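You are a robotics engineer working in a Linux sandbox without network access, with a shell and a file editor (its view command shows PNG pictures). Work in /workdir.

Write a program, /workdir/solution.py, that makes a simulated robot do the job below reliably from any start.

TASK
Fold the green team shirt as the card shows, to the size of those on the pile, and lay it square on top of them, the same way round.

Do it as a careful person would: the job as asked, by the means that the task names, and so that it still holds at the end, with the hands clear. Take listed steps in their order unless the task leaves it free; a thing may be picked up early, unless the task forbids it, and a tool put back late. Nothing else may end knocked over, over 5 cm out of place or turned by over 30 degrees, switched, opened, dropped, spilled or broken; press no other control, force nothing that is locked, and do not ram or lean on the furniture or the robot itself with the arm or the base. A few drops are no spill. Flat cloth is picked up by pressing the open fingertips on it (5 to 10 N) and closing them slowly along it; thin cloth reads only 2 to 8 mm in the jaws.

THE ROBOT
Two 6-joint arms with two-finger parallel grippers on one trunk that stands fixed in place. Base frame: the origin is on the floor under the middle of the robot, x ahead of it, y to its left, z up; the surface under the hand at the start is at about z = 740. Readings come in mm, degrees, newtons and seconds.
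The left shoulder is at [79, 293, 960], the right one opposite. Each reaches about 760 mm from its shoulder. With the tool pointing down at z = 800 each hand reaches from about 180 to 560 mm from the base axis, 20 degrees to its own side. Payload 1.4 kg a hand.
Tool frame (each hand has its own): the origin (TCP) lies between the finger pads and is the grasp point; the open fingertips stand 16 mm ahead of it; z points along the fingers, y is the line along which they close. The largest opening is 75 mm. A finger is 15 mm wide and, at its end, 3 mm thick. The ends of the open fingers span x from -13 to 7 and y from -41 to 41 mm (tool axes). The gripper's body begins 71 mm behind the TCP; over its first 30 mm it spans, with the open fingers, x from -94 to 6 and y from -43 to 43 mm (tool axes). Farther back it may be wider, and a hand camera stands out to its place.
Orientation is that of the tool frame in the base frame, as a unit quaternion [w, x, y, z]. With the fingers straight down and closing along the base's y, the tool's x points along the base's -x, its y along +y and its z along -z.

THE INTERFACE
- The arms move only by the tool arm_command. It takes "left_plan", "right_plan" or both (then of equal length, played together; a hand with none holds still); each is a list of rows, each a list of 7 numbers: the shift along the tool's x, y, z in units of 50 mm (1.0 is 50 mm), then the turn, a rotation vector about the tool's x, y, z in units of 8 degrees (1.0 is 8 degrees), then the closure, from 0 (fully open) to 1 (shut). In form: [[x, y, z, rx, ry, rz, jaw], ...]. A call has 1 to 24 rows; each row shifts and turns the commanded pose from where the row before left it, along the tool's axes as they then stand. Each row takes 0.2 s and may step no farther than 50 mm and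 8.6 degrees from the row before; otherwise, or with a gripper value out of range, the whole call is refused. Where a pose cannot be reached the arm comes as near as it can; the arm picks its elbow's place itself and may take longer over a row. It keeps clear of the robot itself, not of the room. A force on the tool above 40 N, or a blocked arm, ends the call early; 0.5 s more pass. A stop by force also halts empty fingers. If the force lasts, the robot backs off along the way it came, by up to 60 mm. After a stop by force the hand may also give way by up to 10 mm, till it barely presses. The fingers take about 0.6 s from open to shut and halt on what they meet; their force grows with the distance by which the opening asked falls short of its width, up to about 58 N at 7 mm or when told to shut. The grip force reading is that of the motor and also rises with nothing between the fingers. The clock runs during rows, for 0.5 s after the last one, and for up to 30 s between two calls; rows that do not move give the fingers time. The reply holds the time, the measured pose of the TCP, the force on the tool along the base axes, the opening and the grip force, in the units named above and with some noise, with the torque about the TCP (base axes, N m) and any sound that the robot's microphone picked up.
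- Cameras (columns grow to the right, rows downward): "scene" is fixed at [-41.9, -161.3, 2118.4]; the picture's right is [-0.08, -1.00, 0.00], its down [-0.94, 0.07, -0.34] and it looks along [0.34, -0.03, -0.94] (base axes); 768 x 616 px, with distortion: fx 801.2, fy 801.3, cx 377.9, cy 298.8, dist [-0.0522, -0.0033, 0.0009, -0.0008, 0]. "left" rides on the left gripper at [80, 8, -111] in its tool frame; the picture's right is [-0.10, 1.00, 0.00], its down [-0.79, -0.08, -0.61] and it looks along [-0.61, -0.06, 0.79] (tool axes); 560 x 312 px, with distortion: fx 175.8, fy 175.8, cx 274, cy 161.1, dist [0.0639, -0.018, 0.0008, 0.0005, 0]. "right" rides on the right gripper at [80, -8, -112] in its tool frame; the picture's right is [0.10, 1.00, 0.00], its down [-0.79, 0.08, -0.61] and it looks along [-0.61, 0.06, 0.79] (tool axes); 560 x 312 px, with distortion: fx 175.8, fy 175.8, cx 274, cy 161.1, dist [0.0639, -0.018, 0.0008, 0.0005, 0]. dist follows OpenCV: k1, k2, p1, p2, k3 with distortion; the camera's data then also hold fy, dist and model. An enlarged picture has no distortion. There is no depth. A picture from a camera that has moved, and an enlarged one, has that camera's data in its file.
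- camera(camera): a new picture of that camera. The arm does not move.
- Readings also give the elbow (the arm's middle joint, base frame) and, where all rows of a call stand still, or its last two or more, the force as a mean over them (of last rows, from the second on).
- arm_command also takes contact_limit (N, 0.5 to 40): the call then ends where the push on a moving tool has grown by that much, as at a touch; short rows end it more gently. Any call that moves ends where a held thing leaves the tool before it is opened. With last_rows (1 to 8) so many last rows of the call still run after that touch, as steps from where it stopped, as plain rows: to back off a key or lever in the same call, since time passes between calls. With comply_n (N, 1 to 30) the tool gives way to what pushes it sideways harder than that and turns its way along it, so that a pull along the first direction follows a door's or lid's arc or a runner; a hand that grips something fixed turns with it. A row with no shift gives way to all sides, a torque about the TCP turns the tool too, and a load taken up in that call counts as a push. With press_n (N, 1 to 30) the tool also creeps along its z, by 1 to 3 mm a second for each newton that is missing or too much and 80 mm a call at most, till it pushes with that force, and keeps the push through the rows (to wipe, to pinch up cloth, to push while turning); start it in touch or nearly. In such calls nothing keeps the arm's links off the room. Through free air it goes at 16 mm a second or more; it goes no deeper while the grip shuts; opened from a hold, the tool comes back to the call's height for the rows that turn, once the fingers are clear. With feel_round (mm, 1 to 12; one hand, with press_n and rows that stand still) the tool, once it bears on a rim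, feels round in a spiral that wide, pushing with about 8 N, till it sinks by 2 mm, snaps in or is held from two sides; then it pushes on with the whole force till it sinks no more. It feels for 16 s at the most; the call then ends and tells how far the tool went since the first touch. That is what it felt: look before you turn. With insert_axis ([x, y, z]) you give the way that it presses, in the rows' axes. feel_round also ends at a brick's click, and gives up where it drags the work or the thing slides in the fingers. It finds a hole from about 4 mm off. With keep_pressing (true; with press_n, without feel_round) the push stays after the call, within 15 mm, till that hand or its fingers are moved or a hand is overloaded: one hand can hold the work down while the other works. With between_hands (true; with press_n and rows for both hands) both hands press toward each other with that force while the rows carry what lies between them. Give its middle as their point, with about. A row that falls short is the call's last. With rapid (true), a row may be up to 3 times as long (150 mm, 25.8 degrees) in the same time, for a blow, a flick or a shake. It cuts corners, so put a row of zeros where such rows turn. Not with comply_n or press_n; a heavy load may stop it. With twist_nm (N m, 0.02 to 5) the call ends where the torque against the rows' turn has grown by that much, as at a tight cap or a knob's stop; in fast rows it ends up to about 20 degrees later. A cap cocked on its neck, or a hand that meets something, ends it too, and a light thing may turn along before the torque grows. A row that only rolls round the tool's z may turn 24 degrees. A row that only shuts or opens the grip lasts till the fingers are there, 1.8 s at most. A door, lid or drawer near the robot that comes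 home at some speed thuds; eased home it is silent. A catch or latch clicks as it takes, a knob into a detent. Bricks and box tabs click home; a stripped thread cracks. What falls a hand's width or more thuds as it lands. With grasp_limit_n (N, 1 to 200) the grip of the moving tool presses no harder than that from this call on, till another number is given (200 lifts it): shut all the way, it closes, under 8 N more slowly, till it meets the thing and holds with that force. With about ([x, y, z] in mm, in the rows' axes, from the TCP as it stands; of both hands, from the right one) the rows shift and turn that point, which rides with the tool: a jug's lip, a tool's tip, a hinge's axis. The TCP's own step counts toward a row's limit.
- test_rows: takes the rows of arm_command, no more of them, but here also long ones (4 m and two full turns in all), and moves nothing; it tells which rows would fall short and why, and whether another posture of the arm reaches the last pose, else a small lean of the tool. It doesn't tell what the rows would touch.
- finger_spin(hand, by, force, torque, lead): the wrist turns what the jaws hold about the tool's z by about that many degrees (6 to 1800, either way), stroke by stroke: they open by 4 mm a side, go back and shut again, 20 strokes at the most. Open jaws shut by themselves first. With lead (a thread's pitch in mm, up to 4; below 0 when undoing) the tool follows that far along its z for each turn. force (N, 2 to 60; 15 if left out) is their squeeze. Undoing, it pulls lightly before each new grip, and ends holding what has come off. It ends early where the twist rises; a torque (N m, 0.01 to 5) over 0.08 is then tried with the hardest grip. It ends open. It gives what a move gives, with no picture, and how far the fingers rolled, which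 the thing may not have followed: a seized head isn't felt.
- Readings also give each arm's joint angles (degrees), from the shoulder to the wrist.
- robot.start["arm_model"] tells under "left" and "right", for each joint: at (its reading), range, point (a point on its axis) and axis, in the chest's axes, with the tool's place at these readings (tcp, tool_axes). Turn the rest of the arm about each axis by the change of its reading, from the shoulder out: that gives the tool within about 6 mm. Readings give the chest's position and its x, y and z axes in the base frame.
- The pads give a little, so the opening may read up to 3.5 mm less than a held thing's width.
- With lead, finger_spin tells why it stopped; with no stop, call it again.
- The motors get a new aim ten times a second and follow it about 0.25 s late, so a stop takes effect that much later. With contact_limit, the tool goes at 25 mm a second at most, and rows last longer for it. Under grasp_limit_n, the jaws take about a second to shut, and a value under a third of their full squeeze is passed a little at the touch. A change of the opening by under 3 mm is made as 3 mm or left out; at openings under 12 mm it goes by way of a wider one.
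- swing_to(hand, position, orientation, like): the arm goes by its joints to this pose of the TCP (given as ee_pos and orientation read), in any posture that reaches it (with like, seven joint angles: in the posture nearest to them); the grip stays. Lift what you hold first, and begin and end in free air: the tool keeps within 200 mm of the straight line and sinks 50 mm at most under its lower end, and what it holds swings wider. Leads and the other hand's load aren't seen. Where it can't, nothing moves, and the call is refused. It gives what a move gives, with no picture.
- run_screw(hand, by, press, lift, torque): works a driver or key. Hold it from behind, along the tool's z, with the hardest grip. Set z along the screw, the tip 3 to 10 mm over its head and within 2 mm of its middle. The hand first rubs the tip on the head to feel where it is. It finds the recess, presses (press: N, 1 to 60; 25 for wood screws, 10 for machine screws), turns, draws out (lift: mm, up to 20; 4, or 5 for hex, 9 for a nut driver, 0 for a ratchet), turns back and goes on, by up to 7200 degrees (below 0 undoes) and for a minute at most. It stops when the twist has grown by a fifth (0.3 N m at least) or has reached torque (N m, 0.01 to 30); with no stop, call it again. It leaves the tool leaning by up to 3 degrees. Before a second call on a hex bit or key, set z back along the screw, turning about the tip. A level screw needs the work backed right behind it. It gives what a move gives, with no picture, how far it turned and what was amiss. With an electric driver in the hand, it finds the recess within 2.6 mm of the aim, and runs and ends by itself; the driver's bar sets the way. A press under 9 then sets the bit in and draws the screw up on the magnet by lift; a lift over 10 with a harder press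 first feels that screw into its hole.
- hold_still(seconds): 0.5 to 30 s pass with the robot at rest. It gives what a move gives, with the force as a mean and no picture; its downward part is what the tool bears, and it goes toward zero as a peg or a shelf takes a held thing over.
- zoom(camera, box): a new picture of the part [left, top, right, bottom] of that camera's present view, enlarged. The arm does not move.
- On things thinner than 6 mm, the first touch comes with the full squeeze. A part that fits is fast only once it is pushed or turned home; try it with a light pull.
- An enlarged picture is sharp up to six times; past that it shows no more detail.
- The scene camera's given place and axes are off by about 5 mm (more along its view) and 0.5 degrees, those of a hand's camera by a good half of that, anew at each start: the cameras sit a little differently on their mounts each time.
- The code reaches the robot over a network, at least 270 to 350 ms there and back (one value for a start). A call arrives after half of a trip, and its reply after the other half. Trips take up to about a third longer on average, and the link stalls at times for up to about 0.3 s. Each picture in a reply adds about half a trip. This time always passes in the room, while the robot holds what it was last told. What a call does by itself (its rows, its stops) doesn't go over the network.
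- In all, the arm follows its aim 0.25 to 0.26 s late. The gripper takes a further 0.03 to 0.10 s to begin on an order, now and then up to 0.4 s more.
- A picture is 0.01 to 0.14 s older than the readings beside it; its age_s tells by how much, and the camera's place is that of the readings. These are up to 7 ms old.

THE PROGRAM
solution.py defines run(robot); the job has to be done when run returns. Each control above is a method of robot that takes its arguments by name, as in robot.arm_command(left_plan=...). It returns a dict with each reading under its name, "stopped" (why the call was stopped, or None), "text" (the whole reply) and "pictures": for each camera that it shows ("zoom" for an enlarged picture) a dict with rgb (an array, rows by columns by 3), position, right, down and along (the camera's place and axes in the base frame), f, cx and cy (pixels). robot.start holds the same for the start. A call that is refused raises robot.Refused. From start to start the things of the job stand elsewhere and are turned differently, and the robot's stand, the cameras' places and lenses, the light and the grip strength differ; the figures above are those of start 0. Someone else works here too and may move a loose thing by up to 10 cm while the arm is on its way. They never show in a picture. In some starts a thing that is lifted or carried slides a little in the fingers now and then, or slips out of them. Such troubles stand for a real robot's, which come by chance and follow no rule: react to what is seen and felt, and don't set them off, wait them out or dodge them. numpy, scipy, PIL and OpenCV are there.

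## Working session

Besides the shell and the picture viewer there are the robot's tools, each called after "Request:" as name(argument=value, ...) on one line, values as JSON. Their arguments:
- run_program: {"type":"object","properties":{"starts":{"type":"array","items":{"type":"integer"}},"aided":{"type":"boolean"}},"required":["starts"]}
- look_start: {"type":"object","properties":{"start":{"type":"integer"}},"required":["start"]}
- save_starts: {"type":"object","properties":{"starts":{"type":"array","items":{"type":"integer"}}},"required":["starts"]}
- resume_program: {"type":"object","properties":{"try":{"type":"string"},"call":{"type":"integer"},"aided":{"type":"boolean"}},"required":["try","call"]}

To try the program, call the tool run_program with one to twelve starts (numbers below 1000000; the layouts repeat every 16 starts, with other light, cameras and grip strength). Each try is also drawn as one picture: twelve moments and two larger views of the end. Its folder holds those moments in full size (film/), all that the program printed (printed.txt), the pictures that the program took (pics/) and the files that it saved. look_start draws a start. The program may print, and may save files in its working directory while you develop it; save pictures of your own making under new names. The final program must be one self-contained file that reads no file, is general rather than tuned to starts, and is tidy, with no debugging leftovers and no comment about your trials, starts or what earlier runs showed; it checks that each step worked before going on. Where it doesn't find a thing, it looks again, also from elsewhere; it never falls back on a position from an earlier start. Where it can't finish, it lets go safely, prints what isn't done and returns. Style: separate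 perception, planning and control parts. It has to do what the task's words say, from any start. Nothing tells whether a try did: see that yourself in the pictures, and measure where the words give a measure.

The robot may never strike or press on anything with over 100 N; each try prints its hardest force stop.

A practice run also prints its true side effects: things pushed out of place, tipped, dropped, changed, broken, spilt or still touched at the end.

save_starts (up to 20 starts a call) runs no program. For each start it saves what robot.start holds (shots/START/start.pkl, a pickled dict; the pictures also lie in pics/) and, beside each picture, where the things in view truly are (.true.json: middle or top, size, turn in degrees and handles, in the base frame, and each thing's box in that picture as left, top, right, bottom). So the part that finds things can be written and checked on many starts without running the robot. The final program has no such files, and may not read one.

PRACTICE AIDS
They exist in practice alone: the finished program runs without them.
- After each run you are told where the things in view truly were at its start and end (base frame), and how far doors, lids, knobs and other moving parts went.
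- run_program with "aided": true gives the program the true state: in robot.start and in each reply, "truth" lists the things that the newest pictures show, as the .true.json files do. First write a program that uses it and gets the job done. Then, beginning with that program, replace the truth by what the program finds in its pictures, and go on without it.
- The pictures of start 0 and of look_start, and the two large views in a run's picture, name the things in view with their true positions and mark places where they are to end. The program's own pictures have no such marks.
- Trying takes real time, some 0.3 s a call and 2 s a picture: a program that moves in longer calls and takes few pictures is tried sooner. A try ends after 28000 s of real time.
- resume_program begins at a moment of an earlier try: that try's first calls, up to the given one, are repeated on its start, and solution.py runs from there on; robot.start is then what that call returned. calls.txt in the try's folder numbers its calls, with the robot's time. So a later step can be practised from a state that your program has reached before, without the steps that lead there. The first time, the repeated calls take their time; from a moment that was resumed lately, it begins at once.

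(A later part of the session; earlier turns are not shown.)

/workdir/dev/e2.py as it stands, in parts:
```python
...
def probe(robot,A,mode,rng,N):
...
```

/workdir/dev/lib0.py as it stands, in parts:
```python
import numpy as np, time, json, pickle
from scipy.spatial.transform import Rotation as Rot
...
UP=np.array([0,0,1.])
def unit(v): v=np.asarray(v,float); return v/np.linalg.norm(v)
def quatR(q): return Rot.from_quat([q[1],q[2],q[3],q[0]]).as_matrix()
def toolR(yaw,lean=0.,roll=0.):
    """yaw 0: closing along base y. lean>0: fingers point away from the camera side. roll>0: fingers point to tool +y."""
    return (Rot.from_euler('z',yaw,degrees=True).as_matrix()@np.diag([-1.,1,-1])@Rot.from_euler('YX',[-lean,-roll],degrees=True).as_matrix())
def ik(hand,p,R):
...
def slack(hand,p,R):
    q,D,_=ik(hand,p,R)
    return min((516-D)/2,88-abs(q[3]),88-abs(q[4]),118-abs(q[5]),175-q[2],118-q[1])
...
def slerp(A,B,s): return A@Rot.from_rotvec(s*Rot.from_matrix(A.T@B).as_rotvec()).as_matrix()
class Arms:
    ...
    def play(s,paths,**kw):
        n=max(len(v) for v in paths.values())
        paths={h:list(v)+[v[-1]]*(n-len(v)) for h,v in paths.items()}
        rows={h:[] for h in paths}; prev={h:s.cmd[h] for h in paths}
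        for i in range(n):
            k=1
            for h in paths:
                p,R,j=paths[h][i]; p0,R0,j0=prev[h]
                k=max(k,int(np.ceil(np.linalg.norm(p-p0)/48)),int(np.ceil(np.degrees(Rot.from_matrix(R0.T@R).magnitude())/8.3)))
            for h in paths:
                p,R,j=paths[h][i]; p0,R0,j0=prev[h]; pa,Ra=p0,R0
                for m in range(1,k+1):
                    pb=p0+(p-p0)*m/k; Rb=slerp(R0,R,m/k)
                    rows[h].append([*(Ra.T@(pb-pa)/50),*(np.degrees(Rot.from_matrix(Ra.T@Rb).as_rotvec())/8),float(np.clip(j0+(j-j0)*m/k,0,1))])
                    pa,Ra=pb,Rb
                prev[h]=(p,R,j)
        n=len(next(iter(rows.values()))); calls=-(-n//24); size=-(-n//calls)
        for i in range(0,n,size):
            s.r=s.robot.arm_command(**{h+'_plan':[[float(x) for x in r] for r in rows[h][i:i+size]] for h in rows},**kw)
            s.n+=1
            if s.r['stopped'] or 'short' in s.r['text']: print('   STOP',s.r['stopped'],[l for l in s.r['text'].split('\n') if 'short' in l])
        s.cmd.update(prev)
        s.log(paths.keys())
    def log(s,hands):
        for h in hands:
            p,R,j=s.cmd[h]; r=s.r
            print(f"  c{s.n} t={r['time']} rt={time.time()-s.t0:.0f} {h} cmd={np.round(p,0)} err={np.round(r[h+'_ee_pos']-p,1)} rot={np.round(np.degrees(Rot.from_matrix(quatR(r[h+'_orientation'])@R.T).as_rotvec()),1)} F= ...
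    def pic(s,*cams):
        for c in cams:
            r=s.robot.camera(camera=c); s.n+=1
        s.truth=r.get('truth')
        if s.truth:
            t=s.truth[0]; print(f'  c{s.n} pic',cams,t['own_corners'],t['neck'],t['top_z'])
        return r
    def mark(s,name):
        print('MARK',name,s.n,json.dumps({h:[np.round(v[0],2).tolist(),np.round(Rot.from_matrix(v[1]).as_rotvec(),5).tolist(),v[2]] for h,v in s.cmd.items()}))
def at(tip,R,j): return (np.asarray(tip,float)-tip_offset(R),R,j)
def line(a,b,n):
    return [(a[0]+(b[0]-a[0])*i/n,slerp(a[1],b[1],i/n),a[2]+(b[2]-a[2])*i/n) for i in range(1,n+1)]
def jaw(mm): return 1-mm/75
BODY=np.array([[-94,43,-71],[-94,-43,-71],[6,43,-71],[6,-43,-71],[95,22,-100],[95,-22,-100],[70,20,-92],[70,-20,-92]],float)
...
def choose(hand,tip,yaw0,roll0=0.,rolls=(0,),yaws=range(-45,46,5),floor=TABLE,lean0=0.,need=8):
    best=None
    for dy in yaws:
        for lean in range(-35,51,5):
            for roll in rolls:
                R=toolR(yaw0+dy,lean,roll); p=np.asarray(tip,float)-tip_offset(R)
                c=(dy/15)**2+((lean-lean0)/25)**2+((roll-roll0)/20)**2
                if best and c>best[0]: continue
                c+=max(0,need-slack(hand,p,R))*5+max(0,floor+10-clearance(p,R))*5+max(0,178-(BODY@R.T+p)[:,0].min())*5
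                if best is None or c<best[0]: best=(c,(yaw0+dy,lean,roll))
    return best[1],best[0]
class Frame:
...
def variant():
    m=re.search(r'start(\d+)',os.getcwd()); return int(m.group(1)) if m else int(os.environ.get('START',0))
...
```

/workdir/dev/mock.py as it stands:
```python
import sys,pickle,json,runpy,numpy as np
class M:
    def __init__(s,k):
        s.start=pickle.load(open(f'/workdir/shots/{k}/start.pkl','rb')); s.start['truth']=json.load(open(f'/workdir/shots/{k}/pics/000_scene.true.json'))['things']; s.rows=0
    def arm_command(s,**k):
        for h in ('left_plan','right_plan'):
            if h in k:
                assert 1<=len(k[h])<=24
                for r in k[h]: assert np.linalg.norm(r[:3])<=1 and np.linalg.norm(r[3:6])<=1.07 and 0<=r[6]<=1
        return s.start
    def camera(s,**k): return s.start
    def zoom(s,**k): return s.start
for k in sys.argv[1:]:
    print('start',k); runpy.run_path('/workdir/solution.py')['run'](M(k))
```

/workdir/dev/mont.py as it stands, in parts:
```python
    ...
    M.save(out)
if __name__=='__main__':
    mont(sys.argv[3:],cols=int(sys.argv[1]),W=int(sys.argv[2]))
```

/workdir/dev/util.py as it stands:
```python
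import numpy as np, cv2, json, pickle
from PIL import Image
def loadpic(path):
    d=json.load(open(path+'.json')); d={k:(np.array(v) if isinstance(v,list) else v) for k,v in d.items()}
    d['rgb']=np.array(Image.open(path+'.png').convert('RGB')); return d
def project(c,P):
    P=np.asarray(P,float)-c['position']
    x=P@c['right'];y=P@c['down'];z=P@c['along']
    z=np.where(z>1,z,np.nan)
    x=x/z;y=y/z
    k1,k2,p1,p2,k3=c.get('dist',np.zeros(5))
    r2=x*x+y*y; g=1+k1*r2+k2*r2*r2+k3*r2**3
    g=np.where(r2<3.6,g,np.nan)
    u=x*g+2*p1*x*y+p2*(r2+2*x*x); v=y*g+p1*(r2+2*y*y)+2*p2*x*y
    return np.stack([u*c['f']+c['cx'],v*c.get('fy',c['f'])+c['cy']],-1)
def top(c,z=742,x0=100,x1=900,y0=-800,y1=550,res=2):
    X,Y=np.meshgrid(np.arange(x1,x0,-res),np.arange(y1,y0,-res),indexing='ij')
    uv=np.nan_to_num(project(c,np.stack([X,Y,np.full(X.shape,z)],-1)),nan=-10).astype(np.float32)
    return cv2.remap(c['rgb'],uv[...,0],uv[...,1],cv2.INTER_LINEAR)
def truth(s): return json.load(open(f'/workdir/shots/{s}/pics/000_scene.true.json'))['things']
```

View /tmp/a.png

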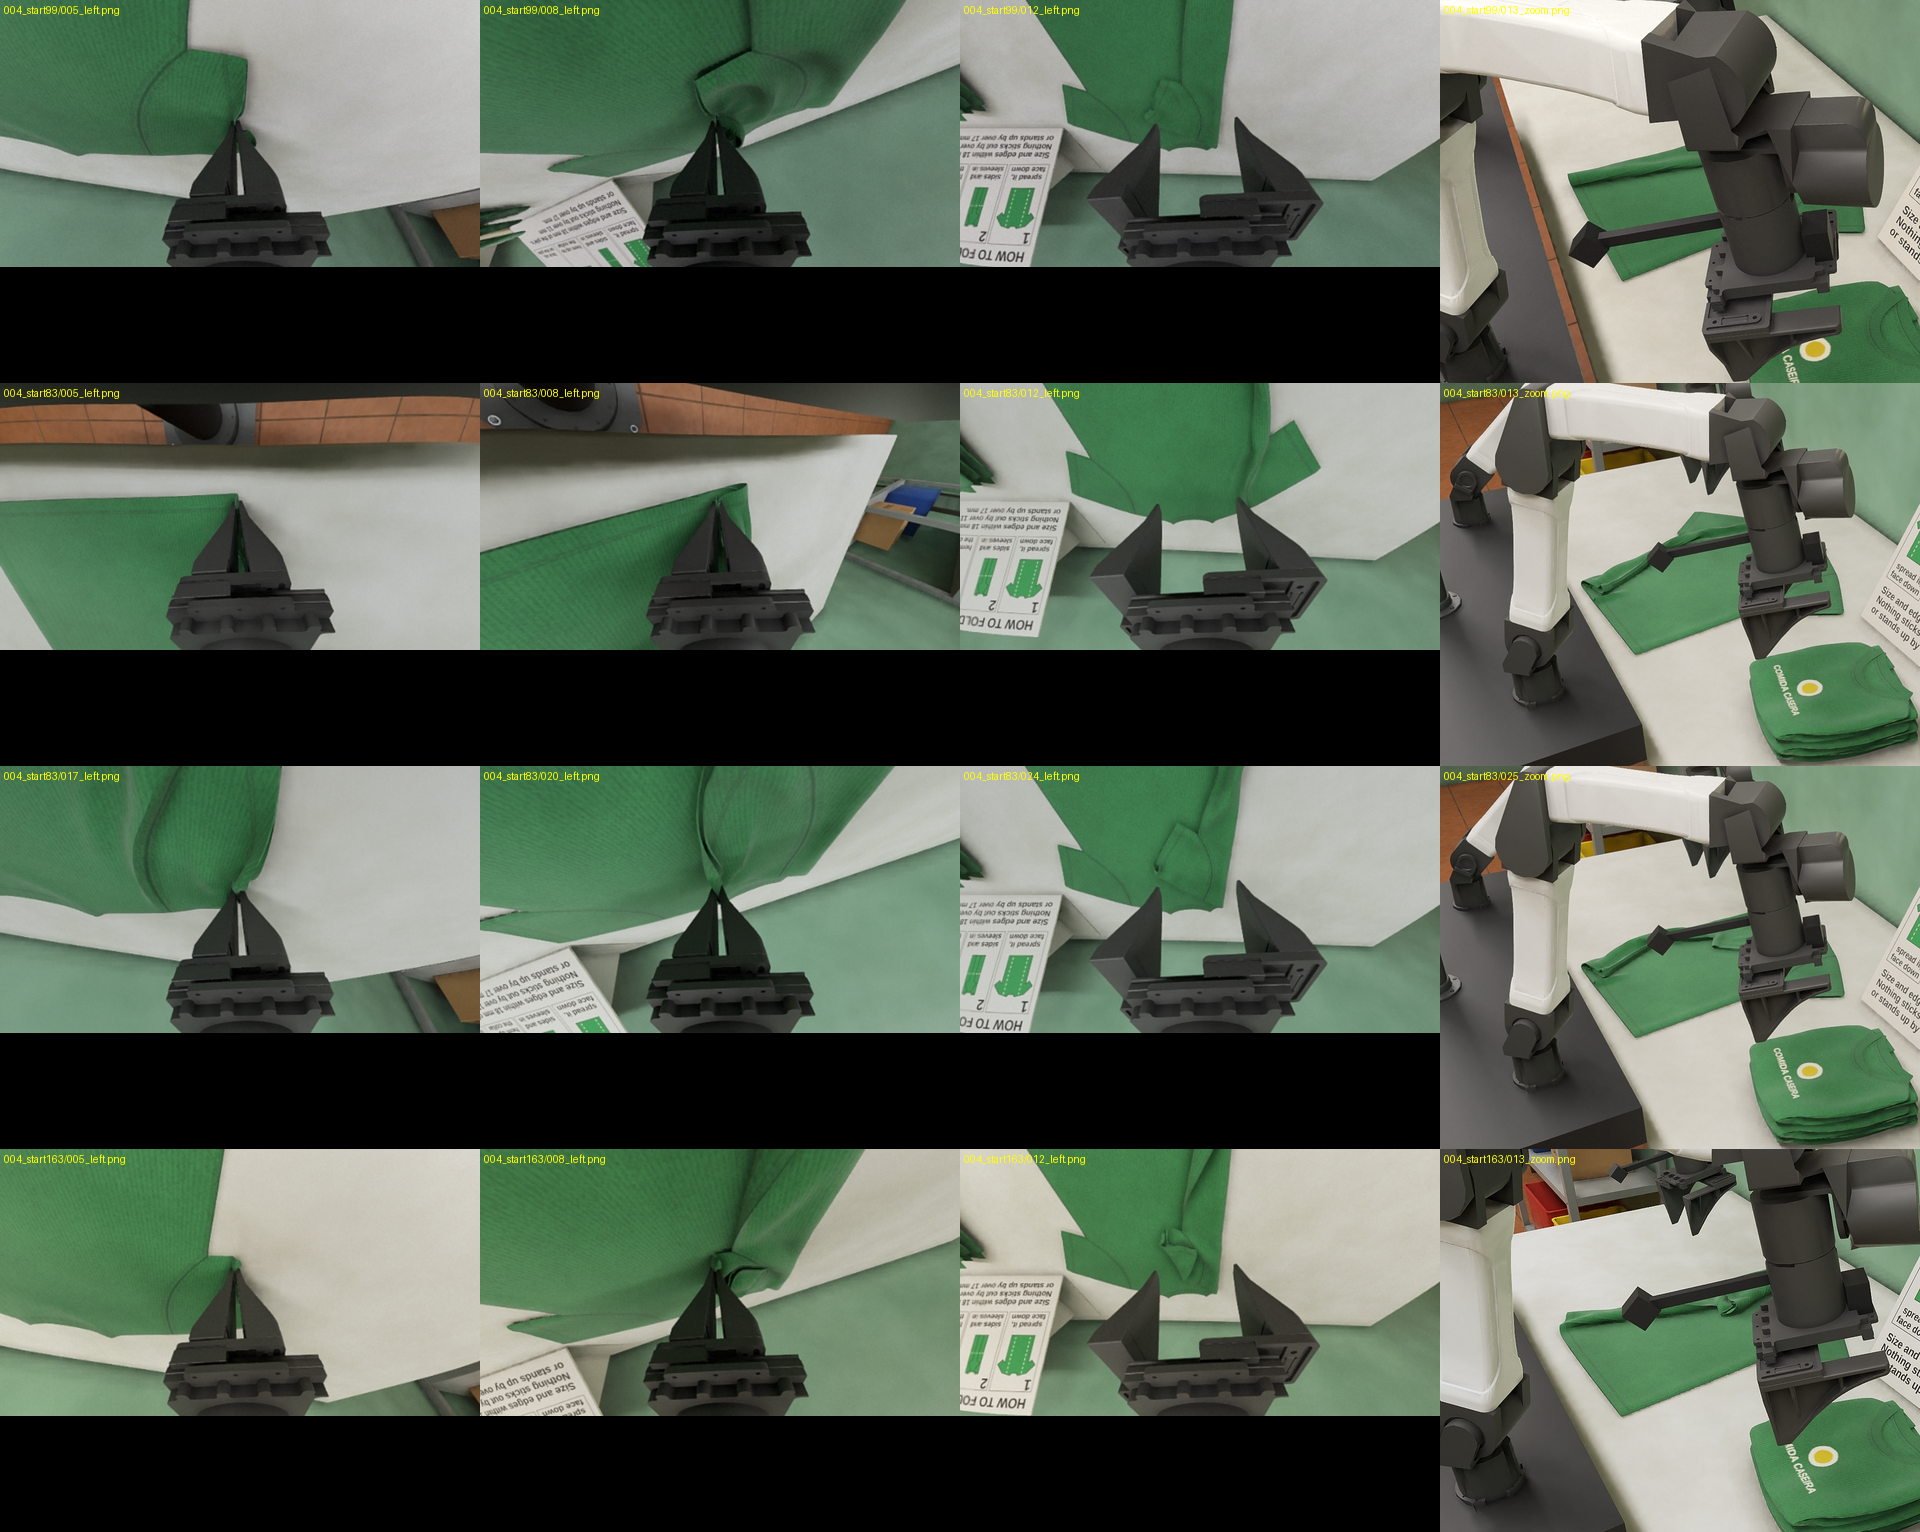

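```bash
cd /workdir/dev; cat > probe_parse.py <<'EOF'
from lib0 import *
import collections
def load(path):
    out,cmd=pickle.load(open(path,'rb')); return [o for o in out if o],cmd
if __name__=='__main__':
  for k in (0,1):
    out,cmd=load(f'../runs/004_start{k}/probe.pkl'); print(len(out))
    for s,t in out[:5]: print(t[:420].replace('\n',' | '))
    print(collections.Counter(re.sub(r'[\d.]+','#',m) for s,t in out for m in re.findall(r'\(row \d+: ([^;]*)',t)))
EOF
python3 probe_parse.py
```

```text
350
every row is in reach
right hand would fall short: row 19, 20, 21, 22, 23 (row 19: the arm would meet the robot's body; short by 11.0 mm and 0.0 degrees; no clear posture reaches the last pose from here; it does with the tool turned by [17.0, 23.0, 10.0] degrees about the base axes)
left hand would fall short: row 7, 8, 9, 10, 11, 12, 13, 14, 15, 16, 17, 18, 19, 20, 21, 22, 23 (row 7: the arm would meet the robot's body; short by 4.0 mm and 0.0 degrees; no clear posture reaches the last pose from here)
right hand would fall short: row 11, 12, 13, 14, 15, 16, 17, 18, 19, 20, 21, 22, 23 (row 11: the arm would meet the robot's body; short by 7.0 mm and 0.0 degrees; no clear posture reaches the last pose from here)
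left hand would fall short: row 15, 16, 17, 18, 19, 20, 21, 22, 23 (row 15: the arm would meet the robot's body; short by 10.0 mm and 0.0 degrees; no clear posture reaches the last pose from here)
Counter({"the arm would meet the robot's body": 240, 'joint # at its end (# is at the shoulder)': 1})
500
every row is in reach
every row is in reach
every row is in reach
left hand would fall short: row 17, 18 (row 17: the arm would meet the other arm; short by 10.0 mm and 0.0 degrees; another posture of the arm reaches the last pose) | right hand would fall short: row 16, 17 (row 16: the arm would meet the other arm; short by 9.0 mm and 0.0 degrees; another posture of the arm reaches the last pose)
left hand would fall short: row 23 (row 23: the arm would meet the other arm; short by 5.0 mm and 0.0 degrees; another posture of the arm reaches the last pose)
Counter({'the arm would meet the other arm': 261, "the arm would meet the robot's body": 54})
```

```bash
cd /workdir/dev; cat > fitcol.py <<'EOF'
from probe_parse import *
from scipy.optimize import least_squares
def frames(h,p,R):
    q,D,P=ik(h,p,R); a=np.radians(q[0]); t=np.array([-np.sin(a),np.cos(a),0])
    link=unit(P[3]-P[2]); fore=unit(P[2]-P[1])
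    return P,np.cross(t,link),np.cross(t,fore),p,R
def spheres(f,x):
    P,x0,fn,p,R=f; S=[];r=[]
    def seg(a,b,n,rad):
        for s in np.linspace(0,1,n): S.append(a+(b-a)*s); r.append(rad)
    T=lambda *v: p+R@np.array(v,float)
    seg(P[0],P[1],8,x[0]); seg(P[1]-fn*x[1],P[2]-fn*x[2],8,x[3]); seg(P[2],P[3],2,x[4]); seg(P[3]-x0*x[5],P[3]-x0*x[5],1,x[6])
    seg(P[3],T(-44,0,-100),3,x[7])
    for y in (-1,1): seg(T(x[8],y*x[9],x[10]),T(x[11],y*x[9],x[10]),3,x[12]); seg(T(-20,y*20,-45),T(0,y*20,5),2,x[13])
    seg(T(x[14],0,x[15]),T(0,0,-135),3,x[16])
    return np.array(S),np.array(r)
x0=np.array([45,40,0,40,45,40,40,42,-75,25,-85,-10,28,15,85,-115,22, 150,860,919,450])
def cl_body(f,x):
    S,r=spheres(f,x); S,r=S[8:],r[8:]
    d=np.stack([S[:,0]-x[17],np.maximum(x[18]-S[:,2],S[:,2]-x[19]),abs(S[:,1])-x[20]],1)
    return (np.linalg.norm(np.maximum(d,0),axis=1)+np.minimum(d.max(1),0)-r).min()
def cl_arm(f,g,x):
    S,r=spheres(f,x);T,q=spheres(g,x)
    return (np.linalg.norm(S[:,None]-T[None],axis=2)-r[:,None]-q[None]).min()
data=[]
for k in (0,1):
    out,cmd=load(f'../runs/004_start{k}/probe.pkl')
    for seq,t in out:
        ms=re.findall(r'(\w+) hand would fall short: .*?\(row (\d+): ([^;]*); short by ([\d.]+)',t)
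        if not ms: 
            fs=[frames(h,*seq[h][-1]) for h in seq]; data.append(('free',fs)); continue
        h,i,why,sh=min(ms,key=lambda m:int(m[1])); i=int(i)-1
        if i<2 or 'joint' in why: continue
        if k==0:
            p,R=seq[h][i]; data.append(('body',[frames(h,p+[float(sh),0,0],R)]))
        elif 'other' in why:
            data.append(('arm',[frames(g,(seq[g][i][0]+seq[g][i-1][0])/2,seq[g][i][1]) for g in seq]))
print(collections.Counter(d[0] for d in data))
def res(x):
    o=[]
    for k,fs in data:
        if k=='body': o.append(cl_body(fs[0],x))
        elif k=='arm': o.append(cl_arm(*fs,x))
        else: o.append(min(0,cl_body(fs[0],x) if len(fs)==1 else cl_arm(*fs,x)))
    return np.r_[o,(x-x0)*0.15]
r=least_squares(res,x0.astype(float),loss='soft_l1',f_scale=4,diff_step=1e-3,max_nfev=25)
print(np.round(r.x).tolist()); e=res(r.x)[:len(data)]; K=np.array([d[0] for d in data])
for k in ('body','arm','free'): print(k,np.round(np.percentile(e[K==k],[0,2,10,50,90,98,100]),1))
EOF
time python3 fitcol.py
```

```text
Counter({'free': 412, 'body': 240, 'arm': 143})
[27.0, 294.0, -157.0, 10.0, 11.0, 108.0, 19.0, 2.0, -138.0, 89.0, -98.0, 18.0, 10.0, 10.0, 160.0, -135.0, 6.0, 233.0, 912.0, 907.0, 454.0]
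body [-8.3 -6.9 -5.6  0.2 12.7 31.9 50.5]
arm [-16.6 -13.3  -5.9   3.7  24.   33.5  44.4]
free [-26.7  -8.9  -4.1   0.    0.    0.    0. ]
real	1m36.921s
user	1m38.927s
sys	0m0.048s
```

```bash
cd /workdir/dev; python3 -c "
from util import *
def ray(c,u,v):
    K=np.array([[c['f'],0,c['cx']],[0,c['fy'],c['cy']],[0,0,1]]); x,y=cv2.undistortPoints(np.array([[[u,v]]],float),K,c['dist'])[0,0]
    return c['along']+x*c['right']+y*c['down']
def tri(obs):
    A=np.zeros((3,3));b=np.zeros(3)
    for s,u,v in obs:
        c=loadpic(f'../shots/{s}/pics/000_scene'); d=ray(c,u,v); d/=np.linalg.norm(d); M=np.eye(3)-np.outer(d,d); A+=M; b+=M@c['position']
    return np.linalg.solve(A,b).round()
print('top front right',tri([(0,544,436),(4,110,393),(12,248,378),(6,216,432),(13,318,430),(10,228,412),(2,188,379)]))
print('bottom front right',tri([(4,108,457),(12,251,404),(6,220,467),(13,318,456),(10,231,446),(2,195,421)]))
"
cat > fitcol2.py <<'EOF'
from probe_parse import *
from scipy.optimize import least_squares
import sys
B=[];Fr=[]
out,cmd=load(f'../runs/004_start0/probe.pkl')
def fr(h,p,R):
    q,D,P=ik(h,p,R); a=np.radians(q[0]); t=np.array([-np.sin(a),np.cos(a),0]); link=unit(P[3]-P[2])
    return np.stack([np.c_[R,p],np.c_[np.cross(t,link),t,link,P[3]]])
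for seq,t in out:
    h=list(seq)[0]; m=re.search(r'\(row (\d+): ([^;]*); short by ([\d.]+)',t)
    if not m: Fr.append(fr(h,*seq[h][-1])); continue
    i=int(m[1])-1
    if i<1 or 'joint' in m[2]: continue
    p,R=seq[h][i]; B.append(fr(h,p+[float(m[3]),0,0],R))
B=np.array(B);Fr=np.array(Fr)
S0=np.array([[80,0,-111,25],[40,0,-125,15],[-44,0,-120,45],[-44,0,-160,45],[-80,35,-90,25],[-80,-35,-90,25],[-5,35,-90,25],[-5,-35,-90,25],[-44,70,-90,20],[-44,-70,-90,20],[0,20,0,15],[0,-20,0,15],[-50,0,0,45],[0,0,-60,45]],float)
link=np.array([0]*12+[1,1])
def dist(T,x):
    S=x[4:].reshape(-1,4); C=np.einsum('nkij,kj->nki',T[:,link],np.c_[S[:,:3],np.ones(len(S))])
    d=np.stack([C[...,0]-x[0],np.maximum(x[1]-C[...,2],C[...,2]-x[2]),abs(C[...,1])-x[3]],-1)
    return np.linalg.norm(np.maximum(d,0),axis=-1)+np.minimum(d.max(-1),0)-S[:,3]
x0=np.r_[150,865,919,450,S0.ravel()]
w=np.r_[1,1,1,.3,np.full(S0.size,.08)]
def res(x): return np.r_[dist(B,x).min(1),np.minimum(dist(Fr,x).min(1),0),(x-x0)*w]
print(np.percentile(res(x0)[:len(B)],[0,10,50,90,100]))
r=least_squares(res,x0,loss='soft_l1',f_scale=4)
print(np.round(r.x[:4])); print(np.c_[np.round(r.x[4:].reshape(-1,4)),np.bincount(dist(B,r.x).argmin(1),minlength=len(S0))]); print(np.round(np.percentile(res(r.x)[:len(B)],[0,2,10,50,90,98,100]),1),dist(Fr,r.x).min())
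EOF
python3 fitcol2.py
```

```text
top front right [ 166. -436.  858.]
bottom front right [ 164. -432.  788.]
[-51.8916325  -29.68512359   1.30305961  23.93514059  54.36418182]
[194. 833. 905. 451.]
[[ 144.  -26.  -48.  -27.   29.]
 [  73.    4. -144.  -10.   25.]
 [ -33.   22.  -82.    9.   16.]
 [ -33.  -15. -172.   12.    6.]
 [ -96.   18.  -58.   -5.   13.]
 [ -84.  -50.  -62.  -17.    6.]
 [  -8.   38.  -30.  -11.   37.]
 [  -7.  -31.  -58.   -0.   38.]
 [ -55.   69.  -74.  -14.   17.]
 [ -63.  -95.  -63.  -21.   17.]
 [ -30.   45.   35.  -28.    7.]
 [  60.  -36.   52.  -21.   28.]
 [ -66.   -6.  -14.   -7.    0.]
 [  -0.  -23.  -63.   14.    1.]]
[-18.6 -13.   -8.    0.3  12.7  28.3  44.7] -13.07478244800284
```

```bash
cd /workdir/dev; sed -i 's/x0=np.r_\[150,865,919,450/x0=np.r_[165,790,860,435/' fitcol2.py; python3 fitcol2.py
```

```text
[-33.24794649 -11.63613302   7.27135703  52.90329773  97.18530287]
[180. 773. 902. 459.]
[[  90.   -0. -134.   -7.   33.]
 [  23.    0. -118.  -11.    2.]
 [ -53.  -13. -121.    9.    0.]
 [ -51.  -15. -178.   15.    1.]
 [ -88.   51.  -63.   -6.   16.]
 [ -85.  -55.  -66.   -6.   15.]
 [  13.   67.  -60.  -22.   26.]
 [  19.  -66.  -53.  -25.   25.]
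 [ -43.   50.  -80.   -3.    4.]
 [ -32.  -62.  -65.  -12.    9.]
 [   1.   46.    3.  -12.   49.]
 [   1.  -32.   23.   -4.   58.]
 [ -53.    7.  -10.   27.    1.]
 [ -10.  -15.  -61.   26.    1.]]
[-39.9 -10.   -6.    0.2  18.7  48.7  76.6] -43.782383231146305
```

```bash
cd /workdir/dev; cat >> fitcol2.py <<'EOF'
x0[:4]=165,790,860,435
D=dist(B,x0); e=D.min(1); o=np.argsort(e)
for i in list(o[:6])+list(o[60:180:15])+list(o[-40::2]):
    T=B[i]; R=T[0,:,:3]; p=T[0,:,3]
    print(np.round(e[i]),D[i].argmin(),'tcp',np.round(p),'z',np.round(R[:,2],1),'x',np.round(R[:,0],1),'cam',np.round(p+R@[80,0,-111]),'body',np.round(p+R@[-44,0,-100]))
EOF
python3 fitcol2.py | tail -34
```

```text
-33.0 9 tcp [ 258. -424.  763.] z [ 0.5  0.2 -0.9] x [0.6 0.6 0.5] cam [ 251. -392.  895.] body [ 182. -469.  827.]
-31.0 8 tcp [ 245. -319.  787.] z [ 0.3 -0.5 -0.8] x [-0.1 -0.9  0.5] cam [ 198. -338.  914.] body [ 216. -233.  848.]
-28.0 8 tcp [267. -45. 771.] z [ 0.5  0.1 -0.9] x [ 0.2 -1.   0. ] cam [ 227. -132.  869.] body [212.  -9. 858.]
-26.0 9 tcp [245.  82. 772.] z [ 0.1  0.6 -0.8] x [0.2 0.8 0.6] cam [245.  84. 909.] body [226.  -9. 829.]
-25.0 6 tcp [ 212. -470.  759.] z [ 0.5 -0.1 -0.9] x [-0.8 -0.2 -0.5] cam [  88. -481.  815.] body [ 198. -456.  866.]
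-23.0 8 tcp [ 228. -299.  776.] z [-0.  -0.4 -0.9] x [-0.  -0.9  0.4] cam [ 227. -329.  909.] body [ 232. -219.  851.]
-2.0 10 tcp [181. 150. 822.] z [-0.   0.1 -1. ] x [-1.  -0.2 -0. ] cam [104. 122. 931.] body [226. 144. 921.]
0.0 10 tcp [ 185. -113.  867.] z [ 0.1  0.1 -1. ] x [-0.9 -0.4 -0.1] cam [ 105. -158.  968.] body [ 220. -110.  970.]
3.0 0 tcp [314. 294. 821.] z [ 0.5  0.6 -0.6] x [-0.8  0.1 -0.6] cam [193. 235. 844.] body [299. 232. 909.]
5.0 10 tcp [198.  52. 869.] z [ 0.  0. -1.] x [-0.6 -0.8 -0.1] cam [143. -14. 976.] body [223.  81. 971.]
7.0 0 tcp [206.  41. 867.] z [ 0.2 -0.7 -0.7] x [-0.2  0.7 -0.7] cam [168. 170. 892.] body [195.  77. 970.]
10.0 10 tcp [ 187. -272.  885.] z [ 0.  -0.2 -1. ] x [ 0.2 -1.   0.2] cam [ 197. -332. 1007.] body [ 177. -213.  976.]
12.0 11 tcp [211. -10. 841.] z [-0.   0.1 -1. ] x [-0.3  0.9  0.2] cam [194.  50. 963.] body [227. -66. 933.]
14.0 9 tcp [238. 280. 755.] z [-0.4  0.3 -0.9] x [0.5 0.9 0.1] cam [325. 313. 855.] body [256. 211. 838.]
30.0 11 tcp [ 226. -357.  837.] z [ 0.  0. -1.] x [0.6 0.8 0. ] cam [ 272. -294.  949.] body [ 199. -394.  937.]
38.0 4 tcp [214. 279. 938.] z [ 0.6 -0.6 -0.6] x [-0.1 -0.8  0.6] cam [ 137.  277. 1051.] body [161. 368. 970.]
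40.0 0 tcp [ 247. -260.  840.] z [ 0.3  0.1 -1. ] x [-0.9 -0.3 -0.3] cam [ 145. -294.  925.] body [ 261. -255.  949.]
43.0 11 tcp [ 188. -295.  918.] z [ 0.   0.3 -1. ] x [0.1 1.  0.3] cam [ 190. -251. 1047.] body [ 184. -366. 1000.]
45.0 11 tcp [ 161. -191.  926.] z [ 0.2  0.3 -0.9] x [-0.8  0.6 -0. ] cam [  74. -173. 1031.] body [ 178. -241. 1022.]
48.0 11 tcp [ 159. -489.  906.] z [ 0.5 -0.5 -0.7] x [ 0.3  0.9 -0.4] cam [ 126. -366.  956.] body [  93. -480.  992.]
50.0 10 tcp [227. 433. 906.] z [ 0.3  0.5 -0.8] x [-0.4 -0.7 -0.6] cam [159. 325. 953.] body [ 217.  417. 1013.]
52.0 10 tcp [ 156. -213.  927.] z [-0.1  0.2 -1. ] x [ 0.5 -0.8 -0.3] cam [ 209. -305. 1012.] body [ 148. -199. 1035.]
53.0 11 tcp [ 170. -195.  933.] z [ 0.6  0.  -0.8] x [-0.7  0.4 -0.5] cam [  46. -163.  980.] body [ 143. -215. 1037.]
54.0 11 tcp [ 180. -444.  928.] z [ 0.3 -0.2 -0.9] x [-0.5  0.8 -0.4] cam [ 103. -358. 1002.] body [ 174. -454. 1037.]
55.0 10 tcp [219. 437. 909.] z [ 0.2  0.5 -0.8] x [-0.8 -0.5 -0.4] cam [140. 342. 968.] body [ 236.  408. 1012.]
61.0 10 tcp [168. 308. 936.] z [ 0.4  0.3 -0.9] x [-0.7 -0.6 -0.5] cam [ 74. 226. 993.] body [ 159.  301. 1045.]
63.0 11 tcp [ 163. -295.  938.] z [-0.2  0.3 -0.9] x [-0.5  0.7  0.4] cam [ 147. -272. 1072.] body [ 210. -361. 1011.]
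64.0 10 tcp [ 180. -162.  941.] z [-0.3  0.6 -0.7] x [0.3 0.8 0.5] cam [ 237. -164. 1065.] body [ 202. -257.  990.]
66.0 0 tcp [ 238. -410.  933.] z [ 0.7 -0.4 -0.6] x [-0.1  0.8 -0.6] cam [ 153. -304.  951.] body [ 175. -404. 1022.]
76.0 0 tcp [274. 238. 927.] z [ 0.5 -0.6 -0.7] x [-0.9 -0.1 -0.5] cam [154. 295. 961.] body [ 266.  304. 1014.]
81.0 11 tcp [175. 276. 956.] z [-0. -0. -1.] x [ 0.4  0.9 -0. ] cam [ 208.  352. 1065.] body [ 158.  238. 1057.]
83.0 11 tcp [155. 307. 958.] z [ 0.1 -0.1 -1. ] x [-0.8  0.5 -0.2] cam [  73.  362. 1053.] body [ 176.  293. 1064.]
85.0 11 tcp [177.  17. 972.] z [ 0.7 -0.1 -0.7] x [0.6 0.7 0.5] cam [ 139.   89. 1082.] body [7.900e+01 1.000e+00 1.018e+03]
97.0 10 tcp [162. 125. 974.] z [ 0.3 -0.6 -0.7] x [-0.5  0.5 -0.6] cam [  87.  235. 1006.] body [ 158.  162. 1077.]
```

```bash
cd /workdir/dev && python3 - <<'EOF'
s=open('lib0.py').read()
s=s.replace("import numpy as np, time, json, pickle","import numpy as np, time, json, pickle, builtins\ndef print(*a):\n    with open('log.txt','a') as f: builtins.print(*a,file=f)")
s=s.replace("""[l for l in s.r['text'].split('\\n') if 'short' in l])
""","""[l for l in s.r['text'].split('\\n') if 'short' in l]); bad=True
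""").replace("        n=len(next(iter(rows.values())));","        bad=False; n=len(next(iter(rows.values())));").replace("        s.log(paths.keys())","""        s.log(paths.keys())
        if bad:
            builtins.print('short/stop at call',s.n)
            for h in paths: s.cmd[h]=(np.array(s.r[h+'_ee_pos']),quatR(s.r[h+'_orientation']),s.cmd[h][2])""")
s=s.replace("max(0,178-(BODY@R.T+p)[:,0].min())*5","max(0,-platform(p,R))*5")
s+='''
SPH=np.array([[82,0,-113,30],[-85,35,-85,20],[-85,-35,-85,20],[0,40,-80,22],[0,-40,-80,22],[-44,65,-95,20],[-44,-65,-95,20],[0,25,5,20],[0,-25,5,20],[-44,0,-150,50]],float)
def platform(p,R):
    C=SPH[:,:3]@R.T+p; d=np.stack([C[:,0]-168,np.maximum(788-C[:,2],C[:,2]-862)],1)
    return (np.linalg.norm(np.maximum(d,0),axis=1)+np.minimum(d.max(1),0)-SPH[:,3]).min()
def travel(h,a,b,n):
    out=[]
    for p,R,j in line(a,b,n):
        for k in range(40):
            q=ik(h,p,R)[0]
            if q[3]<84 and ik(h,p,R)[1]<510: break
            az=np.radians(q[0]); R=Rot.from_rotvec(-np.radians(1.5)*np.array([-np.sin(az),np.cos(az),0])).as_matrix()@R
        out.append((p,R,j))
    return out
def goto(A,targets,n=8): A.play({h:travel(h,A.cmd[h],t,n) for h,t in targets.items()})
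def local(F,t):
    f=lambda p:[int(round((np.array(p[:2])-F.o)@F.a)),int(round((np.array(p[:2])-F.o)@F.b)),int(p[2]-740)]
    return str([f(p) for p in t['own_corners']+[t['neck']]]).replace(' ','')+' top %d'%(t['top_z']-740)
'''
open('lib0.py','w').write(s)
EOF
cat > e3.py <<'EOF'
def sleeve(A,F,h,side,a=35,g=30,op=50,du=25,bulge=0,hk=0.4,over=5,z1=18,press=12,sweep=35):
    u,v=np.array([383,277])+a*np.array([-.84,-.54])-g*np.array([-.54,.84])
    u1,v1=u+du,216-v-over
    o0,c0=choose(h,F.P(u,side*(v+op/2),0),F.yaw+side*25)
    o1,c1=choose(h,F.P(u1,side*(v1-sweep-10),z1),2*F.yaw-o0[0],roll0=side*25,rolls=range(-60,61,10),need=5)
    R0,R1=toolR(*o0),toolR(*o1); print(h,np.round(o0),round(c0,1),np.round(o1),round(c1,1))
    out=side*R0[:,1]
    def pin(z,o): return at(F.P(u,side*v,z)+out*o/2,R0,jaw(o))
    hi=pin(70,op); A.play({h:travel(h,A.cmd[h],hi,8)+line(hi,pin(15,op),3)}); A.pic(h)
    A.play({h:line(pin(15,op),pin(-press,op),3)+[pin(-press,op)]*2+line(pin(-press,op),pin(-press,0),7)+[pin(-press,0)]*2}); A.pic(h)
    p0=F.P(u,side*v,8); b=F.P(u1,side*v1,z1); d=np.linalg.norm(p0-b)/2
    def arc(s):
        al=np.pi*s; return at(p0+(b-p0)*(1-np.cos(al))/2+(UP*hk*d+np.array([*F.a,0])*bulge)*np.sin(al),slerp(R0,R1,s),1.)
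    N=20
    A.play({h:[arc(i/N) for i in range(N+1)]}); A.pic(h); print('held',local(F,A.truth[0]))
    e=arc(1); fw=np.array([*(-side*F.b),0]); lead=-side*R1[:,1]
    o=(e[0]+lead*15+UP*max(0,-lead[2]*30),R1,jaw(30)); w=(o[0]+fw*sweep,R1,o[2]); P=line(e,o,3)+[o]+line(o,w,4)
    up=(w[0]+[-20,0,50],R1,w[2]); ins=at(F.P(200,side*60,190),toolR(F.yaw,8),0.)
    A.play({h:P+travel(h,w,up,3)+travel(h,up,ins,6)}); A.pic(h,'scene'); builtins.print(h,local(F,A.truth[0]))
PARK={'left':(np.array([300,480,980.]),toolR(20,10),0.),'right':(np.array([300,-480,980.]),toolR(-20,10),0.)}
def calib(A,F,k):
    rng=np.random.default_rng(k); rec=[]
    for h,sg in (('left',1),('right',-1)):
        n=0
        while n<22:
            tip=F.P(rng.uniform(20,380),sg*rng.uniform(-60,200),rng.uniform(90,240))
            R=toolR(rng.uniform(-30,30) if n%3 else -sg*rng.uniform(50,100),rng.uniform(-20,35),rng.uniform(-20,20)); t=at(tip,R,0.)
            if slack(h,*t[:2])<8 or platform(*t[:2])<20 or tip[0]<260 or (h=='right' and tip[0]>480 and tip[1]<-120): continue
            goto(A,{h:t},6); r=A.pic(h); n+=1
            rec.append((h,{kk:v for kk,v in A.r.items() if kk.startswith(h)},r['pictures'][h]))
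        goto(A,{h:PARK[h]})
    r=A.pic('scene'); pickle.dump((rec,r['pictures']['scene'],A.robot.start['truth']),open('calib.pkl','wb'))
def run(robot):
    k=variant(); A=Arms(robot); F=Frame(robot.start['truth'][0])
    goto(A,PARK)
    if k%16!=15: return calib(A,F,k)
    V={1:dict(a=25,g=35,op=55,du=0),2:dict(a=25,g=35,op=55,du=25),3:dict(a=25,g=35,op=55,du=50),4:dict(a=50,g=25,op=45,du=25),5:dict(a=50,g=25,op=45,du=50),
       6:dict(bulge=40),7:dict(hk=.22),8:dict(hk=.6),9:dict(du=10,bulge=60,hk=.5)}[k//16]
    for h,side in (('left',1),('right',-1)):
        sleeve(A,F,h,side,**V)
        if side==1: goto(A,{h:PARK[h]})
    A.mark('end')
EOF
cat lib0.py e3.py > ../solution.py; rm -f log.txt; for k in 31 63; do START=$k python3 mock.py 15; done; grep -v '^  c' log.txt
```

```text
start 15
left [[0,-183,2],[0,183,3],[387,275,3],[387,-274,3],[484,0,2]] top 7
right [[0,-183,2],[0,183,3],[387,275,3],[387,-274,3],[484,0,2]] top 7
start 15
left [[0,-183,2],[0,183,3],[387,275,3],[387,-274,3],[484,0,2]] top 7
right [[0,-183,2],[0,183,3],[387,275,3],[387,-274,3],[484,0,2]] top 7
left [26. 15.  0.] 0.4 [-29.  40.  20.] 2.7
held [[0,-183,2],[0,183,3],[387,275,3],[387,-274,3],[484,0,2]] top 7
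right [-24.  15.   0.] 0.4 [ 36.  45. -20.] 3.7
held [[0,-183,2],[0,183,3],[387,275,3],[387,-274,3],[484,0,2]] top 7
MARK end 20 {"left": [[300.0, 480.0, 980.0], [-0.51563, 2.92426, 0.04511], 0.0], "right": [[404.62, -35.61, 946.59], [-0.01395, 3.00194, 0.00098], 0.0]}
left [26. 15.  0.] 0.4 [-29.  45.  10.] 3.9
held [[0,-183,2],[0,183,3],[387,275,3],[387,-274,3],[484,0,2]] top 7
right [-24.  15.   0.] 0.4 [ 51.  50. -20.] 6.8
held [[0,-183,2],[0,183,3],[387,275,3],[387,-274,3],[484,0,2]] top 7
MARK end 20 {"left": [[300.0, 480.0, 980.0], [-0.51563, 2.92426, 0.04511], 0.0], "right": [[404.62, -35.61, 946.59], [-0.01395, 3.00194, 0.00098], 0.0]}
```

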